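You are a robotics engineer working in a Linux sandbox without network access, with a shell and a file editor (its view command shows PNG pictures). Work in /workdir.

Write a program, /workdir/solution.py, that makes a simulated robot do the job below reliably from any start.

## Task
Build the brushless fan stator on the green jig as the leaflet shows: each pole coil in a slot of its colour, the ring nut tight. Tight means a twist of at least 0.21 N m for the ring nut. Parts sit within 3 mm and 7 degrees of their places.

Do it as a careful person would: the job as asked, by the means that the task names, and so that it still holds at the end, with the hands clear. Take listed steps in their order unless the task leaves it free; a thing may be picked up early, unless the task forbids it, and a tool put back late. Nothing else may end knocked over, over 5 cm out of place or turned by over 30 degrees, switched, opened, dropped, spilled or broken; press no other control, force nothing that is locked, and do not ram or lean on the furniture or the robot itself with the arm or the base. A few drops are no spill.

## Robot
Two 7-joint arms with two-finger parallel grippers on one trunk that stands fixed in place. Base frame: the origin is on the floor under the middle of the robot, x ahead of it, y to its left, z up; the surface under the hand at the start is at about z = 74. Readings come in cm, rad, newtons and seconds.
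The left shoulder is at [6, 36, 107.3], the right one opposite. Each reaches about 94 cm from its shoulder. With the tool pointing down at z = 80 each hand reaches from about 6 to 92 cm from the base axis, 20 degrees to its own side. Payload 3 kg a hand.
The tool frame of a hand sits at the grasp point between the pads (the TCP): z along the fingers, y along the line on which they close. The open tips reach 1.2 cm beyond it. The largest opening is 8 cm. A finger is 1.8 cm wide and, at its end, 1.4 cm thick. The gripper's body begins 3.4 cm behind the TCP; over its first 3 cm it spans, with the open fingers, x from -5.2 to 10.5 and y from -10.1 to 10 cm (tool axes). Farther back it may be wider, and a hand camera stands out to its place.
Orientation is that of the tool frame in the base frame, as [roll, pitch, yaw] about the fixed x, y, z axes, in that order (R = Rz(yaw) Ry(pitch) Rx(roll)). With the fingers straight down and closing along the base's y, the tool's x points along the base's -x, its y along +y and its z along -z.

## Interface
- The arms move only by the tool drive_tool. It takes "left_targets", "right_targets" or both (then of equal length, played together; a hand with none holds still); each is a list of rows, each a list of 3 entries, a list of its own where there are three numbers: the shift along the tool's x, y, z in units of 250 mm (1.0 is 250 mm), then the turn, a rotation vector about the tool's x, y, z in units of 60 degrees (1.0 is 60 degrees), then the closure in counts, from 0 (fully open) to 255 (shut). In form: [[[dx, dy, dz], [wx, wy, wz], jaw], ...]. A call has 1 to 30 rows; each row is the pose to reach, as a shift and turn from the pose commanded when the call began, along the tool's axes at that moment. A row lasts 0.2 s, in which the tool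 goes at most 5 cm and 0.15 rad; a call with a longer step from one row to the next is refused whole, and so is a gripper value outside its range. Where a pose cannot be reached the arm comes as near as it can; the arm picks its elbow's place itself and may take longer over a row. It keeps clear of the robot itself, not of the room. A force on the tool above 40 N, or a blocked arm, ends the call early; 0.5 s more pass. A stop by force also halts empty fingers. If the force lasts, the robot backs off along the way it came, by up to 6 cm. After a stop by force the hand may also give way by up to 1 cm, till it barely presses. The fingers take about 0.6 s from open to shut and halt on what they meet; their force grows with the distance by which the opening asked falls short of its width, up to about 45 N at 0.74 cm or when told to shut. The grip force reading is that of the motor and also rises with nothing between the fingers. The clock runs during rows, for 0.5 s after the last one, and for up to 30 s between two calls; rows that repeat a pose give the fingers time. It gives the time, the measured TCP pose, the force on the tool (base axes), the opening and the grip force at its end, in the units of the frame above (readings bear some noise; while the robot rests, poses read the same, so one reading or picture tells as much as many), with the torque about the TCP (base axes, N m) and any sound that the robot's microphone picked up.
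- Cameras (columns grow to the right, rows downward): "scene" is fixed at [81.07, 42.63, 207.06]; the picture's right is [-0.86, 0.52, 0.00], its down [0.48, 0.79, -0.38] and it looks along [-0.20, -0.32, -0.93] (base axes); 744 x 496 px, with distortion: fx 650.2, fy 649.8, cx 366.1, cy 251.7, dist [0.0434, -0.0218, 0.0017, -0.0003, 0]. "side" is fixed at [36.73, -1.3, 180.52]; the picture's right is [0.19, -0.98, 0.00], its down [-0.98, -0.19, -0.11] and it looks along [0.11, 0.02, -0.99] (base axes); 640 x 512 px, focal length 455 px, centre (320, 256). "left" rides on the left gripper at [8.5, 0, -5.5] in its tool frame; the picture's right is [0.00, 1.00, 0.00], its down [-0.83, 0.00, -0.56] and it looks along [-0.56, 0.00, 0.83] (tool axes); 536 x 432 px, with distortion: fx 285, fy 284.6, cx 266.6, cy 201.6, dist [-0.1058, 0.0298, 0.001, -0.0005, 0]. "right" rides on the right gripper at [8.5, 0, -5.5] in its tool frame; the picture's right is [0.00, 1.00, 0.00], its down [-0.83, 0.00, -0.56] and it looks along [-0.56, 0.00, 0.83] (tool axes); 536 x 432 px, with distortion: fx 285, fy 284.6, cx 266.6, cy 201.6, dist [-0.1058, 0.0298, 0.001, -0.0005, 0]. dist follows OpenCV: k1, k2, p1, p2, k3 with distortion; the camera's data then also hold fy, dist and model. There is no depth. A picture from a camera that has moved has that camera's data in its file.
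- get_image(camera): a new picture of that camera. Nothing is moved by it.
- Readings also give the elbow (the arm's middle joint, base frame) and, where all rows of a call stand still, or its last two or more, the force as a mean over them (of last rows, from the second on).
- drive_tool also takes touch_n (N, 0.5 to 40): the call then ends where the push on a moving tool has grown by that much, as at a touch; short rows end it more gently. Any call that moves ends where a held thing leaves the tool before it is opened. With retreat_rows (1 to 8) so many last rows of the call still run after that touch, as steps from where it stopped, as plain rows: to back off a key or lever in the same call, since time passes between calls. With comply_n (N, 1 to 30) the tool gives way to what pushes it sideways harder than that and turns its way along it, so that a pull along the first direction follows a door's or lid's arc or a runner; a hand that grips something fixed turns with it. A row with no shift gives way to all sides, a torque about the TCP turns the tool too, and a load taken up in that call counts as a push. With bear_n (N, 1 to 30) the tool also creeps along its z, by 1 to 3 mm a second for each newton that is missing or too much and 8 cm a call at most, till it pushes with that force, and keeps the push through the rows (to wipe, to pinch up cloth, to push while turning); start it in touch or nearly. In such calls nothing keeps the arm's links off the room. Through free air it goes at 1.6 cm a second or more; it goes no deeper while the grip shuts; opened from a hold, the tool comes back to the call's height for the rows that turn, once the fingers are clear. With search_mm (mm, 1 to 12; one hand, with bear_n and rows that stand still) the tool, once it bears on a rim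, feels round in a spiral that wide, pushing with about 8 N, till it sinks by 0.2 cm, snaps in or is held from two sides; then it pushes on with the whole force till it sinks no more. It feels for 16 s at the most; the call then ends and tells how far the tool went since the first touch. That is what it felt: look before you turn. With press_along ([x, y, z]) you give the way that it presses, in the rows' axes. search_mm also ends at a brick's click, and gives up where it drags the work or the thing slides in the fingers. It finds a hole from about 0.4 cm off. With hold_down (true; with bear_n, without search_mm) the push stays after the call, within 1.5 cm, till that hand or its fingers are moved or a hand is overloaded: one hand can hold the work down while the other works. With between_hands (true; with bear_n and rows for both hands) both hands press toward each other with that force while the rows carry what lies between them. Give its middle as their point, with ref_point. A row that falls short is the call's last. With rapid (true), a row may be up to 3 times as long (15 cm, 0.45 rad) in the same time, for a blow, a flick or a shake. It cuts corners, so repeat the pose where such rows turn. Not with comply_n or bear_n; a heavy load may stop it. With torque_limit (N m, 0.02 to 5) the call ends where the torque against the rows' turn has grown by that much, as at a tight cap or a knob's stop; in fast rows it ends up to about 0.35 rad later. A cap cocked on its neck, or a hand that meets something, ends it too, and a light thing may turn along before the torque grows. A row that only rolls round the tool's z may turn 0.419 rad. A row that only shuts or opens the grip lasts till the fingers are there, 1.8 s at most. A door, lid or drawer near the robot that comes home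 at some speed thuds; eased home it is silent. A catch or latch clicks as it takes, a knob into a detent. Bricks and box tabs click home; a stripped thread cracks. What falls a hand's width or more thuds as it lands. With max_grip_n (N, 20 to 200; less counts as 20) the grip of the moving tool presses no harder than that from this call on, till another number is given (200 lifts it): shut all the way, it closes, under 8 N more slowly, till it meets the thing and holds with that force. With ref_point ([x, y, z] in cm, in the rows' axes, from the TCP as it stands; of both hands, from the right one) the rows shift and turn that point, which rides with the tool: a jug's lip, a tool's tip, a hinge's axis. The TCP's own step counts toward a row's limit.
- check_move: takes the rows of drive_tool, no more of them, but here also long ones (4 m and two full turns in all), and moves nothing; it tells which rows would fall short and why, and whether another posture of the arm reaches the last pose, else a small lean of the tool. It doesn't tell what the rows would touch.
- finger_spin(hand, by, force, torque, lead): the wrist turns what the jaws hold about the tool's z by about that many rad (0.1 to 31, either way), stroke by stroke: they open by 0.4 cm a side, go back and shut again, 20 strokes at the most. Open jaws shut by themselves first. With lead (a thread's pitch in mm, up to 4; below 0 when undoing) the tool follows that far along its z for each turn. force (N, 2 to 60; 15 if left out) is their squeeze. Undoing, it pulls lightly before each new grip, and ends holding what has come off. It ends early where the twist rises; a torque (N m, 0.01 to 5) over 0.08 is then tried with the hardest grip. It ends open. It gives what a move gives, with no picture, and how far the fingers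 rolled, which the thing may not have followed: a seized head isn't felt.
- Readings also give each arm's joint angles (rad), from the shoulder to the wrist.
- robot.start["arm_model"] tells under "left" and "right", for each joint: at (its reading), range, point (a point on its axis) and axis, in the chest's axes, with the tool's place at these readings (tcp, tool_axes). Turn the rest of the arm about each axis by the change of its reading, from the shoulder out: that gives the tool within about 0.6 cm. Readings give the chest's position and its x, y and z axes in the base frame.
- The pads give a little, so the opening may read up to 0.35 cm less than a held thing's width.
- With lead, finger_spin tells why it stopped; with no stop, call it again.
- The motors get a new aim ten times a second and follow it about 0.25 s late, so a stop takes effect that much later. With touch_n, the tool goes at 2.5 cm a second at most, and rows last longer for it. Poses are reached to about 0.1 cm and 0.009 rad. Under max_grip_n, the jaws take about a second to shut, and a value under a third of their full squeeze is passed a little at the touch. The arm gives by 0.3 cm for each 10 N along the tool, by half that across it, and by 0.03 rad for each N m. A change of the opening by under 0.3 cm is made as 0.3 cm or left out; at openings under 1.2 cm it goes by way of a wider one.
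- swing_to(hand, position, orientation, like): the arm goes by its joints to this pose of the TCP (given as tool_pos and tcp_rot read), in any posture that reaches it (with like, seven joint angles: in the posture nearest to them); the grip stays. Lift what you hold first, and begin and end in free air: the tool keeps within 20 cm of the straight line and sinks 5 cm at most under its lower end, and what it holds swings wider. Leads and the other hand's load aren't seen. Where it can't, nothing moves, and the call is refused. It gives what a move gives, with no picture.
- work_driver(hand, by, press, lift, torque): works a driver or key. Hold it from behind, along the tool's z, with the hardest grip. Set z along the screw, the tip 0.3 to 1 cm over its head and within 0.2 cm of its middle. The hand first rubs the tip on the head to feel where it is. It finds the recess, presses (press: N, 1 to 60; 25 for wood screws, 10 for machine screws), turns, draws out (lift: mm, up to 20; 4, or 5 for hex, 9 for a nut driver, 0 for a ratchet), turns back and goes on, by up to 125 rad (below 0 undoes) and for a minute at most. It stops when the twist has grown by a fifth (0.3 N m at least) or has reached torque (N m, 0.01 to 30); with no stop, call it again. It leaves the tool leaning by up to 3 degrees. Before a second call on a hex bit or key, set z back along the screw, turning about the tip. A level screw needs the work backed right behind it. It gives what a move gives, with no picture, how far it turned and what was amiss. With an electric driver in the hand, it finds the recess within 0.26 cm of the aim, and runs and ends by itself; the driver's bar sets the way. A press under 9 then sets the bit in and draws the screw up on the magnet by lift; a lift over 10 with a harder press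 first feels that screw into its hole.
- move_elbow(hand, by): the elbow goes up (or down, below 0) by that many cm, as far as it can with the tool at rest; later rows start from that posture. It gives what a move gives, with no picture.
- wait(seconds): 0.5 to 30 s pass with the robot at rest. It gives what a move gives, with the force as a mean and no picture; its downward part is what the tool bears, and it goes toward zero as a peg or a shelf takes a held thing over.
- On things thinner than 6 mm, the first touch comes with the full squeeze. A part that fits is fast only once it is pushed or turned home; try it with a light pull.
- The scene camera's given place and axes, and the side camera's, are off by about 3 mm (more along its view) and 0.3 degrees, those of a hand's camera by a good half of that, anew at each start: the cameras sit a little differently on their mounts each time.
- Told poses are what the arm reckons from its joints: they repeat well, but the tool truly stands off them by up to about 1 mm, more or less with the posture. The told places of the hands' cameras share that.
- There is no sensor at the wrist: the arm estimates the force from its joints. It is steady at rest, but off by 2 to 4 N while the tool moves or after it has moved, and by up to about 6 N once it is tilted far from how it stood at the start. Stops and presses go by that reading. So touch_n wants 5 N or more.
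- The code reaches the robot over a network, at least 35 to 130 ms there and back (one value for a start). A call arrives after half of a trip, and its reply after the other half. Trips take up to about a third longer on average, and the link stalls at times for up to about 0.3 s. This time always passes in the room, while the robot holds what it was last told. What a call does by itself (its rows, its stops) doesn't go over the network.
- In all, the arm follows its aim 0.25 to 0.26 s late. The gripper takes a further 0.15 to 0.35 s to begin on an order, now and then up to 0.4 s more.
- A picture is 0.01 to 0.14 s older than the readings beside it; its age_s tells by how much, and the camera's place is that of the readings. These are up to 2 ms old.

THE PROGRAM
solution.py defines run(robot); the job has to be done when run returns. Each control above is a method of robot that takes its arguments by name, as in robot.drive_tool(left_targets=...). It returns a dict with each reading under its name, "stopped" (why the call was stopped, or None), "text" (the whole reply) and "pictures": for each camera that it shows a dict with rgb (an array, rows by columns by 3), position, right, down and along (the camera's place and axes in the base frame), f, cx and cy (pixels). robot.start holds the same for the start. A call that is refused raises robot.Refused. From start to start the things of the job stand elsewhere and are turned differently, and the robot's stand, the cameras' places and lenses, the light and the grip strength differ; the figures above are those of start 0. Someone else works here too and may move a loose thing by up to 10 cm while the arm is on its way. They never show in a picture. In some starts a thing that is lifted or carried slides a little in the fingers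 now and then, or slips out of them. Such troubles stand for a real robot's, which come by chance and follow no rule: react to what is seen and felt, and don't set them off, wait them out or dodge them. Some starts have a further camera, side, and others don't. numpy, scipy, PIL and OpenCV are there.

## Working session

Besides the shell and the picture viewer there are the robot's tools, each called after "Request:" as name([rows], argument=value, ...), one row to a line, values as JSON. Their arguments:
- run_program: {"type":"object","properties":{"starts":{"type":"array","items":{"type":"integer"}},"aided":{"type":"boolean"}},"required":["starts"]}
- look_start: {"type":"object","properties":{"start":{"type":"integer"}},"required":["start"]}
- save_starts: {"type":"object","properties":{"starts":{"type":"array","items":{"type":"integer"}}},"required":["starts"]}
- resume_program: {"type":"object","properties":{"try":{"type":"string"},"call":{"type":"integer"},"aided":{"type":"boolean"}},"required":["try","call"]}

Start 0 reads:
t: 0.0
left_tool_pos: [58.87, 26.36, 109.77]
left_tcp_rot: [3.142, 0.0, 3.142]
left_wrist_force: [0.0, 0.0, 0.0]
left_torque: [0.0, 0.0, 0.0]
left_finger_gap: 7.99
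left_finger_force: 0.0
left_joint angles: [0.133, -0.051, 0.045, 2.058, 0.002, 1.133, 0.178]
left_elbow: [12.5, 34.69, 139.3]
right_tool_pos: [49.53, -16.55, 103.6]
right_tcp_rot: [-3.142, 0.0, 3.14]
right_wrist_force: [0.0, 0.0, 0.0]
right_torque: [0.0, 0.0, 0.0]
right_finger_gap: 7.99
right_finger_force: 0.1
right_joint angles: [0.319, -0.169, 0.098, 2.358, 0.021, 0.953, 0.405]
right_elbow: [8.4, -34.39, 139.81]
chest position: [-0.01, -0.01, 107.3]
chest axes: [[1.0, 0.0, 0.0], [0.0, 1.0, 0.0], [0.0, 0.0, 1.0]]
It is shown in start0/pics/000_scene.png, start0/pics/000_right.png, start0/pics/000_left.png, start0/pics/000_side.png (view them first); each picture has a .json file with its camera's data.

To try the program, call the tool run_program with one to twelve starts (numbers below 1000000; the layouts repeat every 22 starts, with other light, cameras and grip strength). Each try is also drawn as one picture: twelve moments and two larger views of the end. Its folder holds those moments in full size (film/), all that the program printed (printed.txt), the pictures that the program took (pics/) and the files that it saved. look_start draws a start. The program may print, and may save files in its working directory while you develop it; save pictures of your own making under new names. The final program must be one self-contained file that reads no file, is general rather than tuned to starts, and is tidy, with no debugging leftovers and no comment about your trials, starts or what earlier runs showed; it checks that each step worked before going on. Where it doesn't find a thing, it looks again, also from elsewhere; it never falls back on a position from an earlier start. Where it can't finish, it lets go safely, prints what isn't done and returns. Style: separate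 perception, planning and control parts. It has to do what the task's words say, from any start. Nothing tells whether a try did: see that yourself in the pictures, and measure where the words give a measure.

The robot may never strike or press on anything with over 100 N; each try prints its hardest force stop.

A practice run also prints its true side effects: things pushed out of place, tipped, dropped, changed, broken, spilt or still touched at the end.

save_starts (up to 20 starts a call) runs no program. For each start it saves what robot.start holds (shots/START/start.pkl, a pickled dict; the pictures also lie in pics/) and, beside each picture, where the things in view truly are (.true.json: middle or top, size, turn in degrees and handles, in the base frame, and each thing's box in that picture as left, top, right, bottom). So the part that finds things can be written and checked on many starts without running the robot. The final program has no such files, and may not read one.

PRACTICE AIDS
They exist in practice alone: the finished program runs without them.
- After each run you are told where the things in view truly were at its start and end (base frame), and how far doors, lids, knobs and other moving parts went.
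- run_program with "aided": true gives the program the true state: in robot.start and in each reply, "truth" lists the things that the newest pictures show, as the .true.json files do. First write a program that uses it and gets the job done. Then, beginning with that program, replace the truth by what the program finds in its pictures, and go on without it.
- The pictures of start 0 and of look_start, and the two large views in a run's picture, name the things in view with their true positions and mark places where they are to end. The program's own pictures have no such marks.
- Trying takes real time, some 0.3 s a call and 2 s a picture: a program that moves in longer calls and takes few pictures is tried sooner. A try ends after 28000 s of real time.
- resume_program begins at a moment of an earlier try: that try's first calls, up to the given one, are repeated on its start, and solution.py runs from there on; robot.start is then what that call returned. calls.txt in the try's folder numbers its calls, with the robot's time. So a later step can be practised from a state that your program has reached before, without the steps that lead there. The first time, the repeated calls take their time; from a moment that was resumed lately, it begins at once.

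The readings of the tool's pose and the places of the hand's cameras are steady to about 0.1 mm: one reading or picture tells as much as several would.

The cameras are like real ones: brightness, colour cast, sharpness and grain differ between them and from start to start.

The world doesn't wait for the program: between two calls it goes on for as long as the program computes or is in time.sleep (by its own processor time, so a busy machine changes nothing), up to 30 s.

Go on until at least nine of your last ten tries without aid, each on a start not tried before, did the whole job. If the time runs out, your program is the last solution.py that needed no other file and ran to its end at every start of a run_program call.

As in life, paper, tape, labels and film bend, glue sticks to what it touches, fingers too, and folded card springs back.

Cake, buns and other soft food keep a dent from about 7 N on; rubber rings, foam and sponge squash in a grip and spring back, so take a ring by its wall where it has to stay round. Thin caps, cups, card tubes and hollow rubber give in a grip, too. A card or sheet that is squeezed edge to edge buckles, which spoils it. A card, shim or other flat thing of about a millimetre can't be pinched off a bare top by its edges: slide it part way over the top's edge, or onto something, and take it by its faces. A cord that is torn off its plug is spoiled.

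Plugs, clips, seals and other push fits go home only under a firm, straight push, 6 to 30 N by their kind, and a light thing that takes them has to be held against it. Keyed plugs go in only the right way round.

```bash
cd /workdir; ls -laR . | head -50; cat start0/pics/*.json; python3 -c "import cv2, scipy, numpy; print(cv2.__version__, scipy.__version__, numpy.__version__)"; nproc; free -g
```

```text
.:
total 16
drwxr-xr-x  4 agent agent 4096 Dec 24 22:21 .
drwxr-xr-x 22 root  root  4096 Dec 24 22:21 ..
drwxr-xr-x  2 agent agent 4096 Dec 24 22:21 pics
drwxr-xr-x  3 agent agent 4096 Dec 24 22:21 start0

./pics:
total 8
drwxr-xr-x 2 agent agent 4096 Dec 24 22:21 .
drwxr-xr-x 4 agent agent 4096 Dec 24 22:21 ..

./start0:
total 12
drwxr-xr-x 3 agent agent 4096 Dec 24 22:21 .
drwxr-xr-x 4 agent agent 4096 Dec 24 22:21 ..
drwxr-xr-x 2 agent agent 4096 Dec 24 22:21 pics

./start0/pics:
total 1808
drwxr-xr-x 2 agent agent   4096 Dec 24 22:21 .
drwxr-xr-x 3 agent agent   4096 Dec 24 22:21 ..
-rw-r--r-- 1 agent agent    273 Jan  1  1970 000_left.json
-rw-r--r-- 1 agent agent 337486 Jan  1  1970 000_left.png
-rw-r--r-- 1 agent agent    272 Jan  1  1970 000_right.json
-rw-r--r-- 1 agent agent 371105 Jan  1  1970 000_right.png
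-rw-r--r-- 1 agent agent    274 Jan  1  1970 000_scene.json
-rw-r--r-- 1 agent agent 596893 Jan  1  1970 000_scene.png
-rw-r--r-- 1 agent agent    194 Jan  1  1970 000_side.json
-rw-r--r-- 1 agent agent 512060 Jan  1  1970 000_side.png
{"position": [50.37, 26.39, 115.31], "right": [-0.0001, 1.0, -0.0005], "down": [0.8265, 0.0004, 0.5629], "along": [0.5629, -0.0004, -0.8265], "f": 285.0, "cx": 266.6, "cy": 201.6, "fy": 284.6, "dist": [-0.1058, 0.0298, 0.001, -0.0005, 0], "model": "radial", "age_s": 0.122}{"position": [41.1, -16.56, 109.11], "right": [0.0011, 1.0, 0.0001], "down": [0.8269, -0.0011, 0.5623], "along": [0.5623, -0.0005, -0.8269], "f": 285.0, "cx": 266.6, "cy": 201.6, "fy": 284.6, "dist": [-0.1058, 0.0298, 0.001, -0.0005, 0], "model": "radial", "age_s": 0.096}{"position": [81.07, 42.63, 207.06], "right": [-0.8563, 0.5165, 0.0], "down": [0.478, 0.7925, -0.3787], "along": [-0.1956, -0.3243, -0.9255], "f": 650.2, "cx": 366.1, "cy": 251.7, "fy": 649.8, "dist": [0.0434, -0.0218, 0.0017, -0.0003, 0], "model": "radial", "age_s": 0.126}{"position": [36.73, -1.3, 180.52], "right": [0.191, -0.9816, 0.0], "down": [-0.9753, -0.1897, -0.1127], "along": [0.1106, 0.0215, -0.9936], "f": 455.0, "cx": 320.0, "cy": 256.0, "age_s": 0.106}4.12.0 1.16.1 2.3.5
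2
               total        used        free      shared  buff/cache   available
Mem:               3           0           3           0           0           3
Swap:              0           0           0
```

View /workdir/start0/pics/000_scene.png

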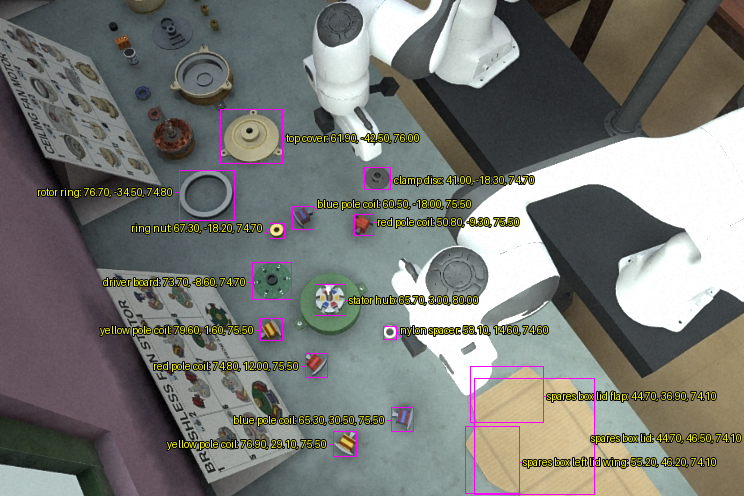

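View /workdir/start0/pics/000_right.png

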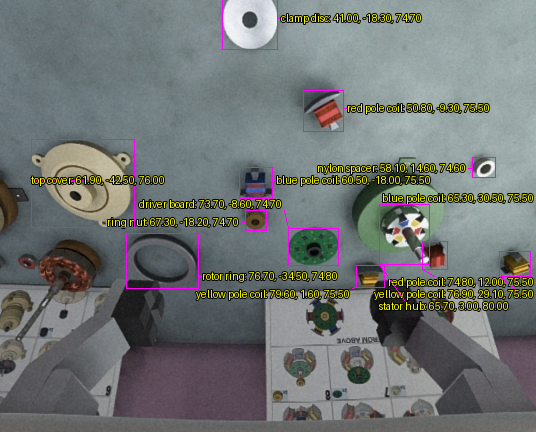

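View /workdir/start0/pics/000_left.png

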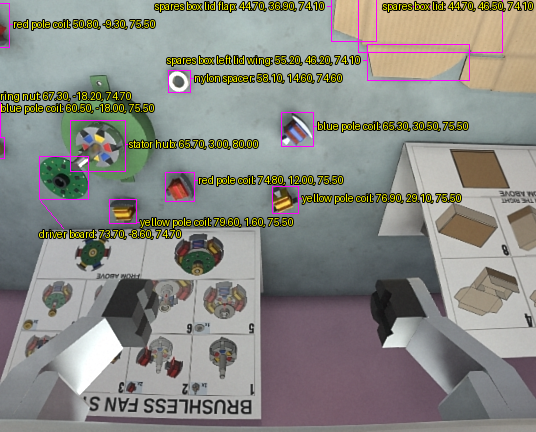

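View /workdir/start0/pics/000_side.png

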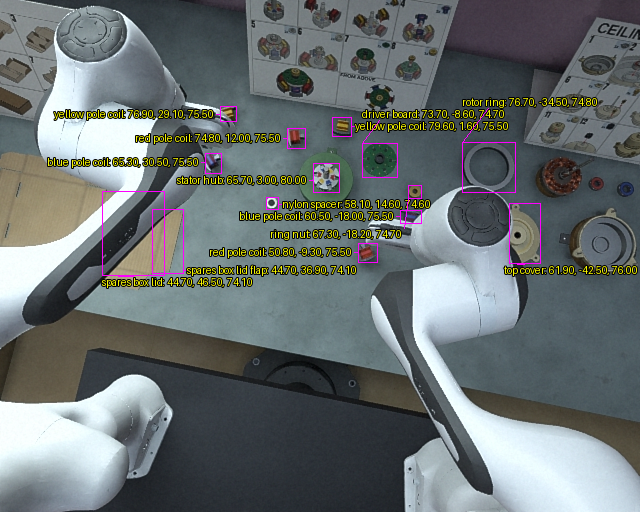

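Request:
save_starts(starts=[0,1,2,3,4,5,6,7,8,9,10,11,12,13,14,15,16,17,18,19])

```text
shots/0: start.pkl, pics/000_scene.true.json, pics/000_right.true.json, pics/000_left.true.json, pics/000_side.true.json
shots/1: start.pkl, pics/000_scene.true.json, pics/000_right.true.json, pics/000_left.true.json, pics/000_side.true.json
shots/2: start.pkl, pics/000_scene.true.json, pics/000_right.true.json, pics/000_left.true.json, pics/000_side.true.json
shots/3: start.pkl, pics/000_scene.true.json, pics/000_right.true.json, pics/000_left.true.json, pics/000_side.true.json
shots/4: start.pkl, pics/000_scene.true.json, pics/000_right.true.json, pics/000_left.true.json, pics/000_side.true.json
shots/5: start.pkl, pics/000_scene.true.json, pics/000_right.true.json, pics/000_left.true.json, pics/000_side.true.json
shots/6: start.pkl, pics/000_scene.true.json, pics/000_right.true.json, pics/000_left.true.json, pics/000_side.true.json
shots/7: start.pkl, pics/000_scene.true.json, pics/000_right.true.json, pics/000_left.true.json, pics/000_side.true.json
shots/8: start.pkl, pics/000_scene.true.json, pics/000_right.true.json, pics/000_left.true.json, pics/000_side.true.json
shots/9: start.pkl, pics/000_scene.true.json, pics/000_right.true.json, pics/000_left.true.json, pics/000_side.true.json
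shots/10: start.pkl, pics/000_scene.true.json, pics/000_right.true.json, pics/000_left.true.json, pics/000_side.true.json
shots/11: start.pkl, pics/000_scene.true.json, pics/000_right.true.json, pics/000_left.true.json, pics/000_side.true.json
shots/12: start.pkl, pics/000_scene.true.json, pics/000_right.true.json, pics/000_left.true.json, pics/000_side.true.json
shots/13: start.pkl, pics/000_scene.true.json, pics/000_right.true.json, pics/000_left.true.json, pics/000_side.true.json
shots/14: start.pkl, pics/000_scene.true.json, pics/000_right.true.json, pics/000_left.true.json, pics/000_side.true.json
shots/15: start.pkl, pics/000_scene.true.json, pics/000_right.true.json, pics/000_left.true.json, pics/000_side.true.json
shots/16: start.pkl, pics/000_scene.true.json, pics/000_right.true.json, pics/000_left.true.json, pics/000_side.true.json
shots/17: start.pkl, pics/000_scene.true.json, pics/000_right.true.json, pics/000_left.true.json, pics/000_side.true.json
shots/18: start.pkl, pics/000_scene.true.json, pics/000_right.true.json, pics/000_left.true.json, pics/000_side.true.json
shots/19: start.pkl, pics/000_scene.true.json, pics/000_right.true.json, pics/000_left.true.json, pics/000_side.true.json
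```

Request:
save_starts(starts=[20,21,22,23,24,25,26,27,28,29])

```text
shots/20: start.pkl, pics/000_scene.true.json, pics/000_right.true.json, pics/000_left.true.json, pics/000_side.true.json
shots/21: start.pkl, pics/000_scene.true.json, pics/000_right.true.json, pics/000_left.true.json, pics/000_side.true.json
shots/22: start.pkl, pics/000_scene.true.json, pics/000_right.true.json, pics/000_left.true.json, pics/000_side.true.json
shots/23: start.pkl, pics/000_scene.true.json, pics/000_right.true.json, pics/000_left.true.json, pics/000_side.true.json
shots/24: start.pkl, pics/000_scene.true.json, pics/000_right.true.json, pics/000_left.true.json, pics/000_side.true.json
shots/25: start.pkl, pics/000_scene.true.json, pics/000_right.true.json, pics/000_left.true.json, pics/000_side.true.json
shots/26: start.pkl, pics/000_scene.true.json, pics/000_right.true.json, pics/000_left.true.json, pics/000_side.true.json
shots/27: start.pkl, pics/000_scene.true.json, pics/000_right.true.json, pics/000_left.true.json, pics/000_side.true.json
shots/28: start.pkl, pics/000_scene.true.json, pics/000_right.true.json, pics/000_left.true.json, pics/000_side.true.json
shots/29: start.pkl, pics/000_scene.true.json, pics/000_right.true.json, pics/000_left.true.json, pics/000_side.true.json
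```

```bash
cd /workdir; ls -la shots/0 shots/0/pics; cat shots/0/pics/000_scene.true.json; python3 -c "
import pickle
d=pickle.load(open('shots/0/start.pkl','rb'))
for k,v in d.items():
    if k=='pictures':
        for c,p in v.items():
            print(c,{kk:(vv if kk!='rgb' else vv.shape) for kk,vv in p.items()})
    else: print(k,repr(v))
"
```

```text
shots/0:
total 3416
drwxr-xr-x  3 agent agent    4096 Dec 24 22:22 .
drwxr-xr-x 32 agent agent    4096 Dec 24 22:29 ..
drwxr-xr-x  2 agent agent    4096 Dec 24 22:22 pics
-rw-r--r--  1 agent agent 3484757 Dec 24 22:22 start.pkl

shots/0/pics:
total 1808
drwxr-xr-x 2 agent agent   4096 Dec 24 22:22 .
drwxr-xr-x 3 agent agent   4096 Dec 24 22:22 ..
-rw-r--r-- 1 agent agent    273 Jan  1  1970 000_left.json
-rw-r--r-- 1 agent agent 325004 Jan  1  1970 000_left.png
-rw-r--r-- 1 agent agent   2725 Jan  1  1970 000_left.true.json
-rw-r--r-- 1 agent agent    272 Jan  1  1970 000_right.json
-rw-r--r-- 1 agent agent 372622 Jan  1  1970 000_right.png
-rw-r--r-- 1 agent agent   2739 Jan  1  1970 000_right.true.json
-rw-r--r-- 1 agent agent    274 Jan  1  1970 000_scene.json
-rw-r--r-- 1 agent agent 595870 Jan  1  1970 000_scene.png
-rw-r--r-- 1 agent agent   2829 Jan  1  1970 000_scene.true.json
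-rw-r--r-- 1 agent agent    194 Jan  1  1970 000_side.json
-rw-r--r-- 1 agent agent 509439 Jan  1  1970 000_side.png
-rw-r--r-- 1 agent agent   2771 Jan  1  1970 000_side.true.json
{"time_s": 0.0, "things": [{"name": "red pole coil", "centre": [74.8, 12.0, 75.5], "size": [4.0, 4.6, 3.0], "yaw": 108.0, "tilt": 0, "foot_top_z": [74.0, 77.0], "box": [305, 353, 327, 377]}, {"name": "yellow pole coil", "centre": [76.9, 29.1, 75.5], "size": [4.0, 4.6, 3.0], "yaw": 28.0, "tilt": 0, "foot_top_z": [74.0, 77.0], "box": [333, 431, 356, 456]}, {"name": "blue pole coil", "centre": [65.3, 30.5, 75.5], "size": [4.0, 4.6, 3.0], "yaw": 133.0, "tilt": 0, "foot_top_z": [74.0, 77.0], "box": [391, 407, 413, 431]}, {"name": "red pole coil", "centre": [50.8, -9.3, 75.5], "size": [4.0, 4.6, 3.0], "yaw": -148.0, "tilt": 0, "foot_top_z": [74.0, 77.0], "box": [354, 214, 373, 235]}, {"name": "yellow pole coil", "centre": [79.6, 1.6, 75.5], "size": [4.0, 4.6, 3.0], "yaw": -179.0, "tilt": 0, "foot_top_z": [74.0, 77.0], "box": [260, 318, 282, 340]}, {"name": "blue pole coil", "centre": [60.5, -18.0, 75.5], "size": [4.0, 4.6, 3.0], "yaw": 2.0, "tilt": 0, "foot_top_z": [74.0, 77.0], "box": [292, 206, 313, 229]}, {"name": "clamp disc", "centre": [41.0, -18.3, 74.7], "size": [5.8, 5.8, 1.4], "yaw": -161.0, "tilt": 0, "foot_top_z": [74.0, 75.4], "box": [364, 167, 390, 189]}, {"name": "nylon spacer", "centre": [58.1, 14.6, 74.6], "size": [2.6, 2.5, 1.2], "yaw": 26.0, "tilt": 0, "foot_top_z": [74.0, 75.2], "box": [383, 326, 396, 339]}, {"name": "driver board", "centre": [73.7, -8.6, 74.7], "size": [8.4, 8.4, 1.4], "yaw": -143.0, "tilt": 0, "foot_top_z": [74.0, 75.4], "box": [252, 262, 291, 299]}, {"name": "ring nut", "centre": [67.3, -18.2, 74.7], "size": [3.0, 2.9, 1.5], "yaw": 89.0, "tilt": 0, "foot_top_z":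 [74.0, 75.5], "box": [269, 223, 284, 238]}, {"name": "stator hub", "centre": [65.7, 3.0, 80.0], "size": [6.1, 6.1, 10.4], "yaw": -90.0, "tilt": 0, "foot_top_z": [74.8, 85.2], "box": [315, 284, 345, 315]}, {"name": "top cover", "centre": [61.9, -42.5, 76.0], "size": [14.6, 14.8, 4.0], "yaw": -90.0, "tilt": 0, "foot_top_z": [74.0, 78.0], "box": [220, 109, 282, 163]}, {"name": "spares box lid flap", "centre": [44.7, 36.9, 74.1], "handles": [[44.7, 35.7, 74.1]], "moves": "turns", "axis": [-1.0, 0.0, 0.0], "pivot": [44.7, 38.9, 74.1], "now": 0.0, "shut_open": [90.0, 0.0], "box": [470, 366, 543, 422]}, {"name": "spares box left lid wing", "centre": [55.2, 46.2, 74.1], "handles": [[56.6, 45.1, 74.1]], "moves": "turns", "axis": [0.0, -1.0, 0.0], "pivot": [53.4, 46.5, 74.1], "now": 0.0, "shut_open": [90.0, 0.0], "box": [465, 426, 519, 493]}, {"name": "spares box lid", "centre": [44.7, 46.5, 74.1], "moves": "turns", "axis": [-1.0, 0.0, 0.0], "pivot": [44.7, 54.2, 74.1], "now": 0.0, "shut_open": [90.0, 0.0], "box": [474, 378, 594, 494]}, {"name": "rotor ring", "centre": [76.7, -34.5, 74.8], "size": [12.0, 12.0, 1.6], "yaw": -90.0, "tilt": 0, "foot_top_z": [74.0, 75.6], "box": [179, 170, 234, 220]}]}stopped None
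text 't: 0.0\nleft_tool_pos: [58.87, 26.36, 109.77]\nleft_tcp_rot: [3.142, 0.0, 3.142]\nleft_wrist_force: [0.0, 0.0, 0.0]\nleft_torque: [0.0, 0.0, 0.0]\nleft_finger_gap: 7.99\nleft_finger_force: 0.0\nleft_joint angles: [0.133, -0.051, 0.045, 2.058, 0.002, 1.133, 0.178]\nleft_elbow: [12.5, 34.69, 139.3]\nright_tool_pos: [49.53, -16.55, 103.6]\nright_tcp_rot: [-3.142, 0.0, 3.14]\nright_wrist_force: [0.0, 0.0, 0.0]\nright_torque: [0.0, 0.0, 0.0]\nright_finger_gap: 7.99\nright_finger_force: 0.1\nright_joint angles: [0.319, -0.169, 0.098, 2.358, 0.021, 0.953, 0.405]\nright_elbow: [8.4, -34.39, 139.81]\nchest position: [-0.01, -0.01, 107.3]\nchest axes: [[1.0, 0.0, 0.0], [0.0, 1.0, 0.0], [0.0, 0.0, 1.0]]'
t 0.0
left_tool_pos [58.87, 26.36, 109.77]
left_tcp_rot [3.142, 0.0, 3.142]
left_wrist_force [0.0, 0.0, 0.0]
left_torque [0.0, 0.0, 0.0]
left_finger_gap 7.99
left_finger_force 0.0
left_joint angles [0.133, -0.051, 0.045, 2.058, 0.002, 1.133, 0.178]
left_elbow [12.5, 34.69, 139.3]
right_tool_pos [49.53, -16.55, 103.6]
right_tcp_rot [-3.142, 0.0, 3.14]
right_wrist_force [0.0, 0.0, 0.0]
right_torque [0.0, 0.0, 0.0]
right_finger_gap 7.99
right_finger_force 0.1
right_joint angles [0.319, -0.169, 0.098, 2.358, 0.021, 0.953, 0.405]
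right_elbow [8.4, -34.39, 139.81]
chest position [-0.01, -0.01, 107.3]
chest axes [[1.0, 0.0, 0.0], [0.0, 1.0, 0.0], [0.0, 0.0, 1.0]]
scene {'position': array([ 81.07,  42.63, 207.06]), 'right': array([-0.8563,  0.5165,  0.    ]), 'down': array([ 0.478 ,  0.7925, -0.3787]), 'along': array([-0.1956, -0.3243, -0.9255]), 'f': 650.2, 'cx': 366.1, 'cy': 251.7, 'fy': 649.8, 'dist': array([ 0.0434, -0.0218,  0.0017, -0.0003,  0.    ]), 'model': 'radial', 'age_s': 0.126, 'rgb': (496, 744, 3)}
right {'position': array([ 41.1 , -16.56, 109.11]), 'right': array([1.1e-03, 1.0e+00, 1.0e-04]), 'down': array([ 0.8269, -0.0011,  0.5623]), 'along': array([ 5.623e-01, -5.000e-04, -8.269e-01]), 'f': 285.0, 'cx': 266.6, 'cy': 201.6, 'fy': 284.6, 'dist': array([-0.1058,  0.0298,  0.001 , -0.0005,  0.    ]), 'model': 'radial', 'age_s': 0.096, 'rgb': (432, 536, 3)}
left {'position': array([ 50.37,  26.39, 115.31]), 'right': array([-1.e-04,  1.e+00, -5.e-04]), 'down': array([8.265e-01, 4.000e-04, 5.629e-01]), 'along': array([ 5.629e-01, -4.000e-04, -8.265e-01]), 'f': 285.0, 'cx': 266.6, 'cy': 201.6, 'fy': 284.6, 'dist': array([-0.1058,  0.0298,  0.001 , -0.0005,  0.    ]), 'model': 'radial', 'age_s': 0.122, 'rgb': (432, 536, 3)}
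side {'position': array([ 36.73,  -1.3 , 180.52]), 'right': array([ 0.191 , -0.9816,  0.    ]), 'down': array([-0.9753, -0.1897, -0.1127]), 'along': array([ 0.1106,  0.0215, -0.9936]), 'f': 455.0, 'cx': 320.0, 'cy': 256.0, 'age_s': 0.106, 'rgb': (512, 640, 3)}
arm_model {'left': {'at': [0.13317, -0.04974, 0.04625, 2.05827, 0.00262, 1.13272, 0.17802], 'range': [[-2.86234, 2.86234], [-1.72788, 1.72788], [-2.86234, 2.86234], [0.10472, 3.03687], [-2.86234, 2.86234], [-0.57596, 3.12414], [-3.64774, 2.07694]], 'point': [[6.0, 36.0, 0.0], [6.0, 36.0, 0.0], [4.44, 36.21, 31.56], [12.55, 34.74, 31.97], [50.21, 27.93, 23.17], [50.21, 27.93, 23.17], [58.88, 26.37, 12.47]], 'axis': [[0.0, 0.0, -1.0], [0.1328, 0.9911, 0.0], [0.0493, -0.0066, -0.9988], [0.1784, 0.984, 0.0023], [-0.8914, 0.1606, 0.4239], [0.1773, 0.9842, 0.0], [-0.0004, 0.0001, 1.0]], 'slides': [False, False, False, False, False, False, False], 'tcp': [58.88, 26.37, 2.47], 'tool_axes': [[-1.0, 0.0002, -0.0004], [0.0002, 1.0, -0.0001], [0.0004, -0.0001, -1.0]]}, 'right': {'at': [0.32027, -0.16965, 0.09739, 2.35759, 0.02059, 0.95295, 0.40561], 'range': [[-2.86234, 2.86234], [-1.72788, 1.72788], [-2.86234, 2.86234], [0.10472, 3.03687], [-2.86234, 2.86234], [-0.57596, 3.12414], [-3.64774, 2.07694]], 'point': [[6.0, -36.0, 0.0], [6.0, -36.0, 0.0], [0.93, -37.68, 31.15], [8.36, -34.37, 32.53], [41.47, -20.02, 17.01], [41.47, -20.02, 17.01], [49.56, -16.56, 6.31]], 'axis': [[0.0, 0.0, 1.0], [-0.3148, 0.9492, 0.0], [-0.1603, -0.0532, 0.9856], [-0.4042, 0.9145, -0.0164], [0.7494, 0.3208, -0.5793], [-0.3933, 0.9194, 0.0004], [-0.0001, 0.0004, -1.0]], 'slides': [False, False, False, False, False, False, False], 'tcp': [49.55, -16.55, -3.69], 'tool_axes': [[-1.0, 0.0014, 0.0001], [0.0014, 1.0, 0.0004], [-0.0001, 0.0004, -1.0]]}}
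```

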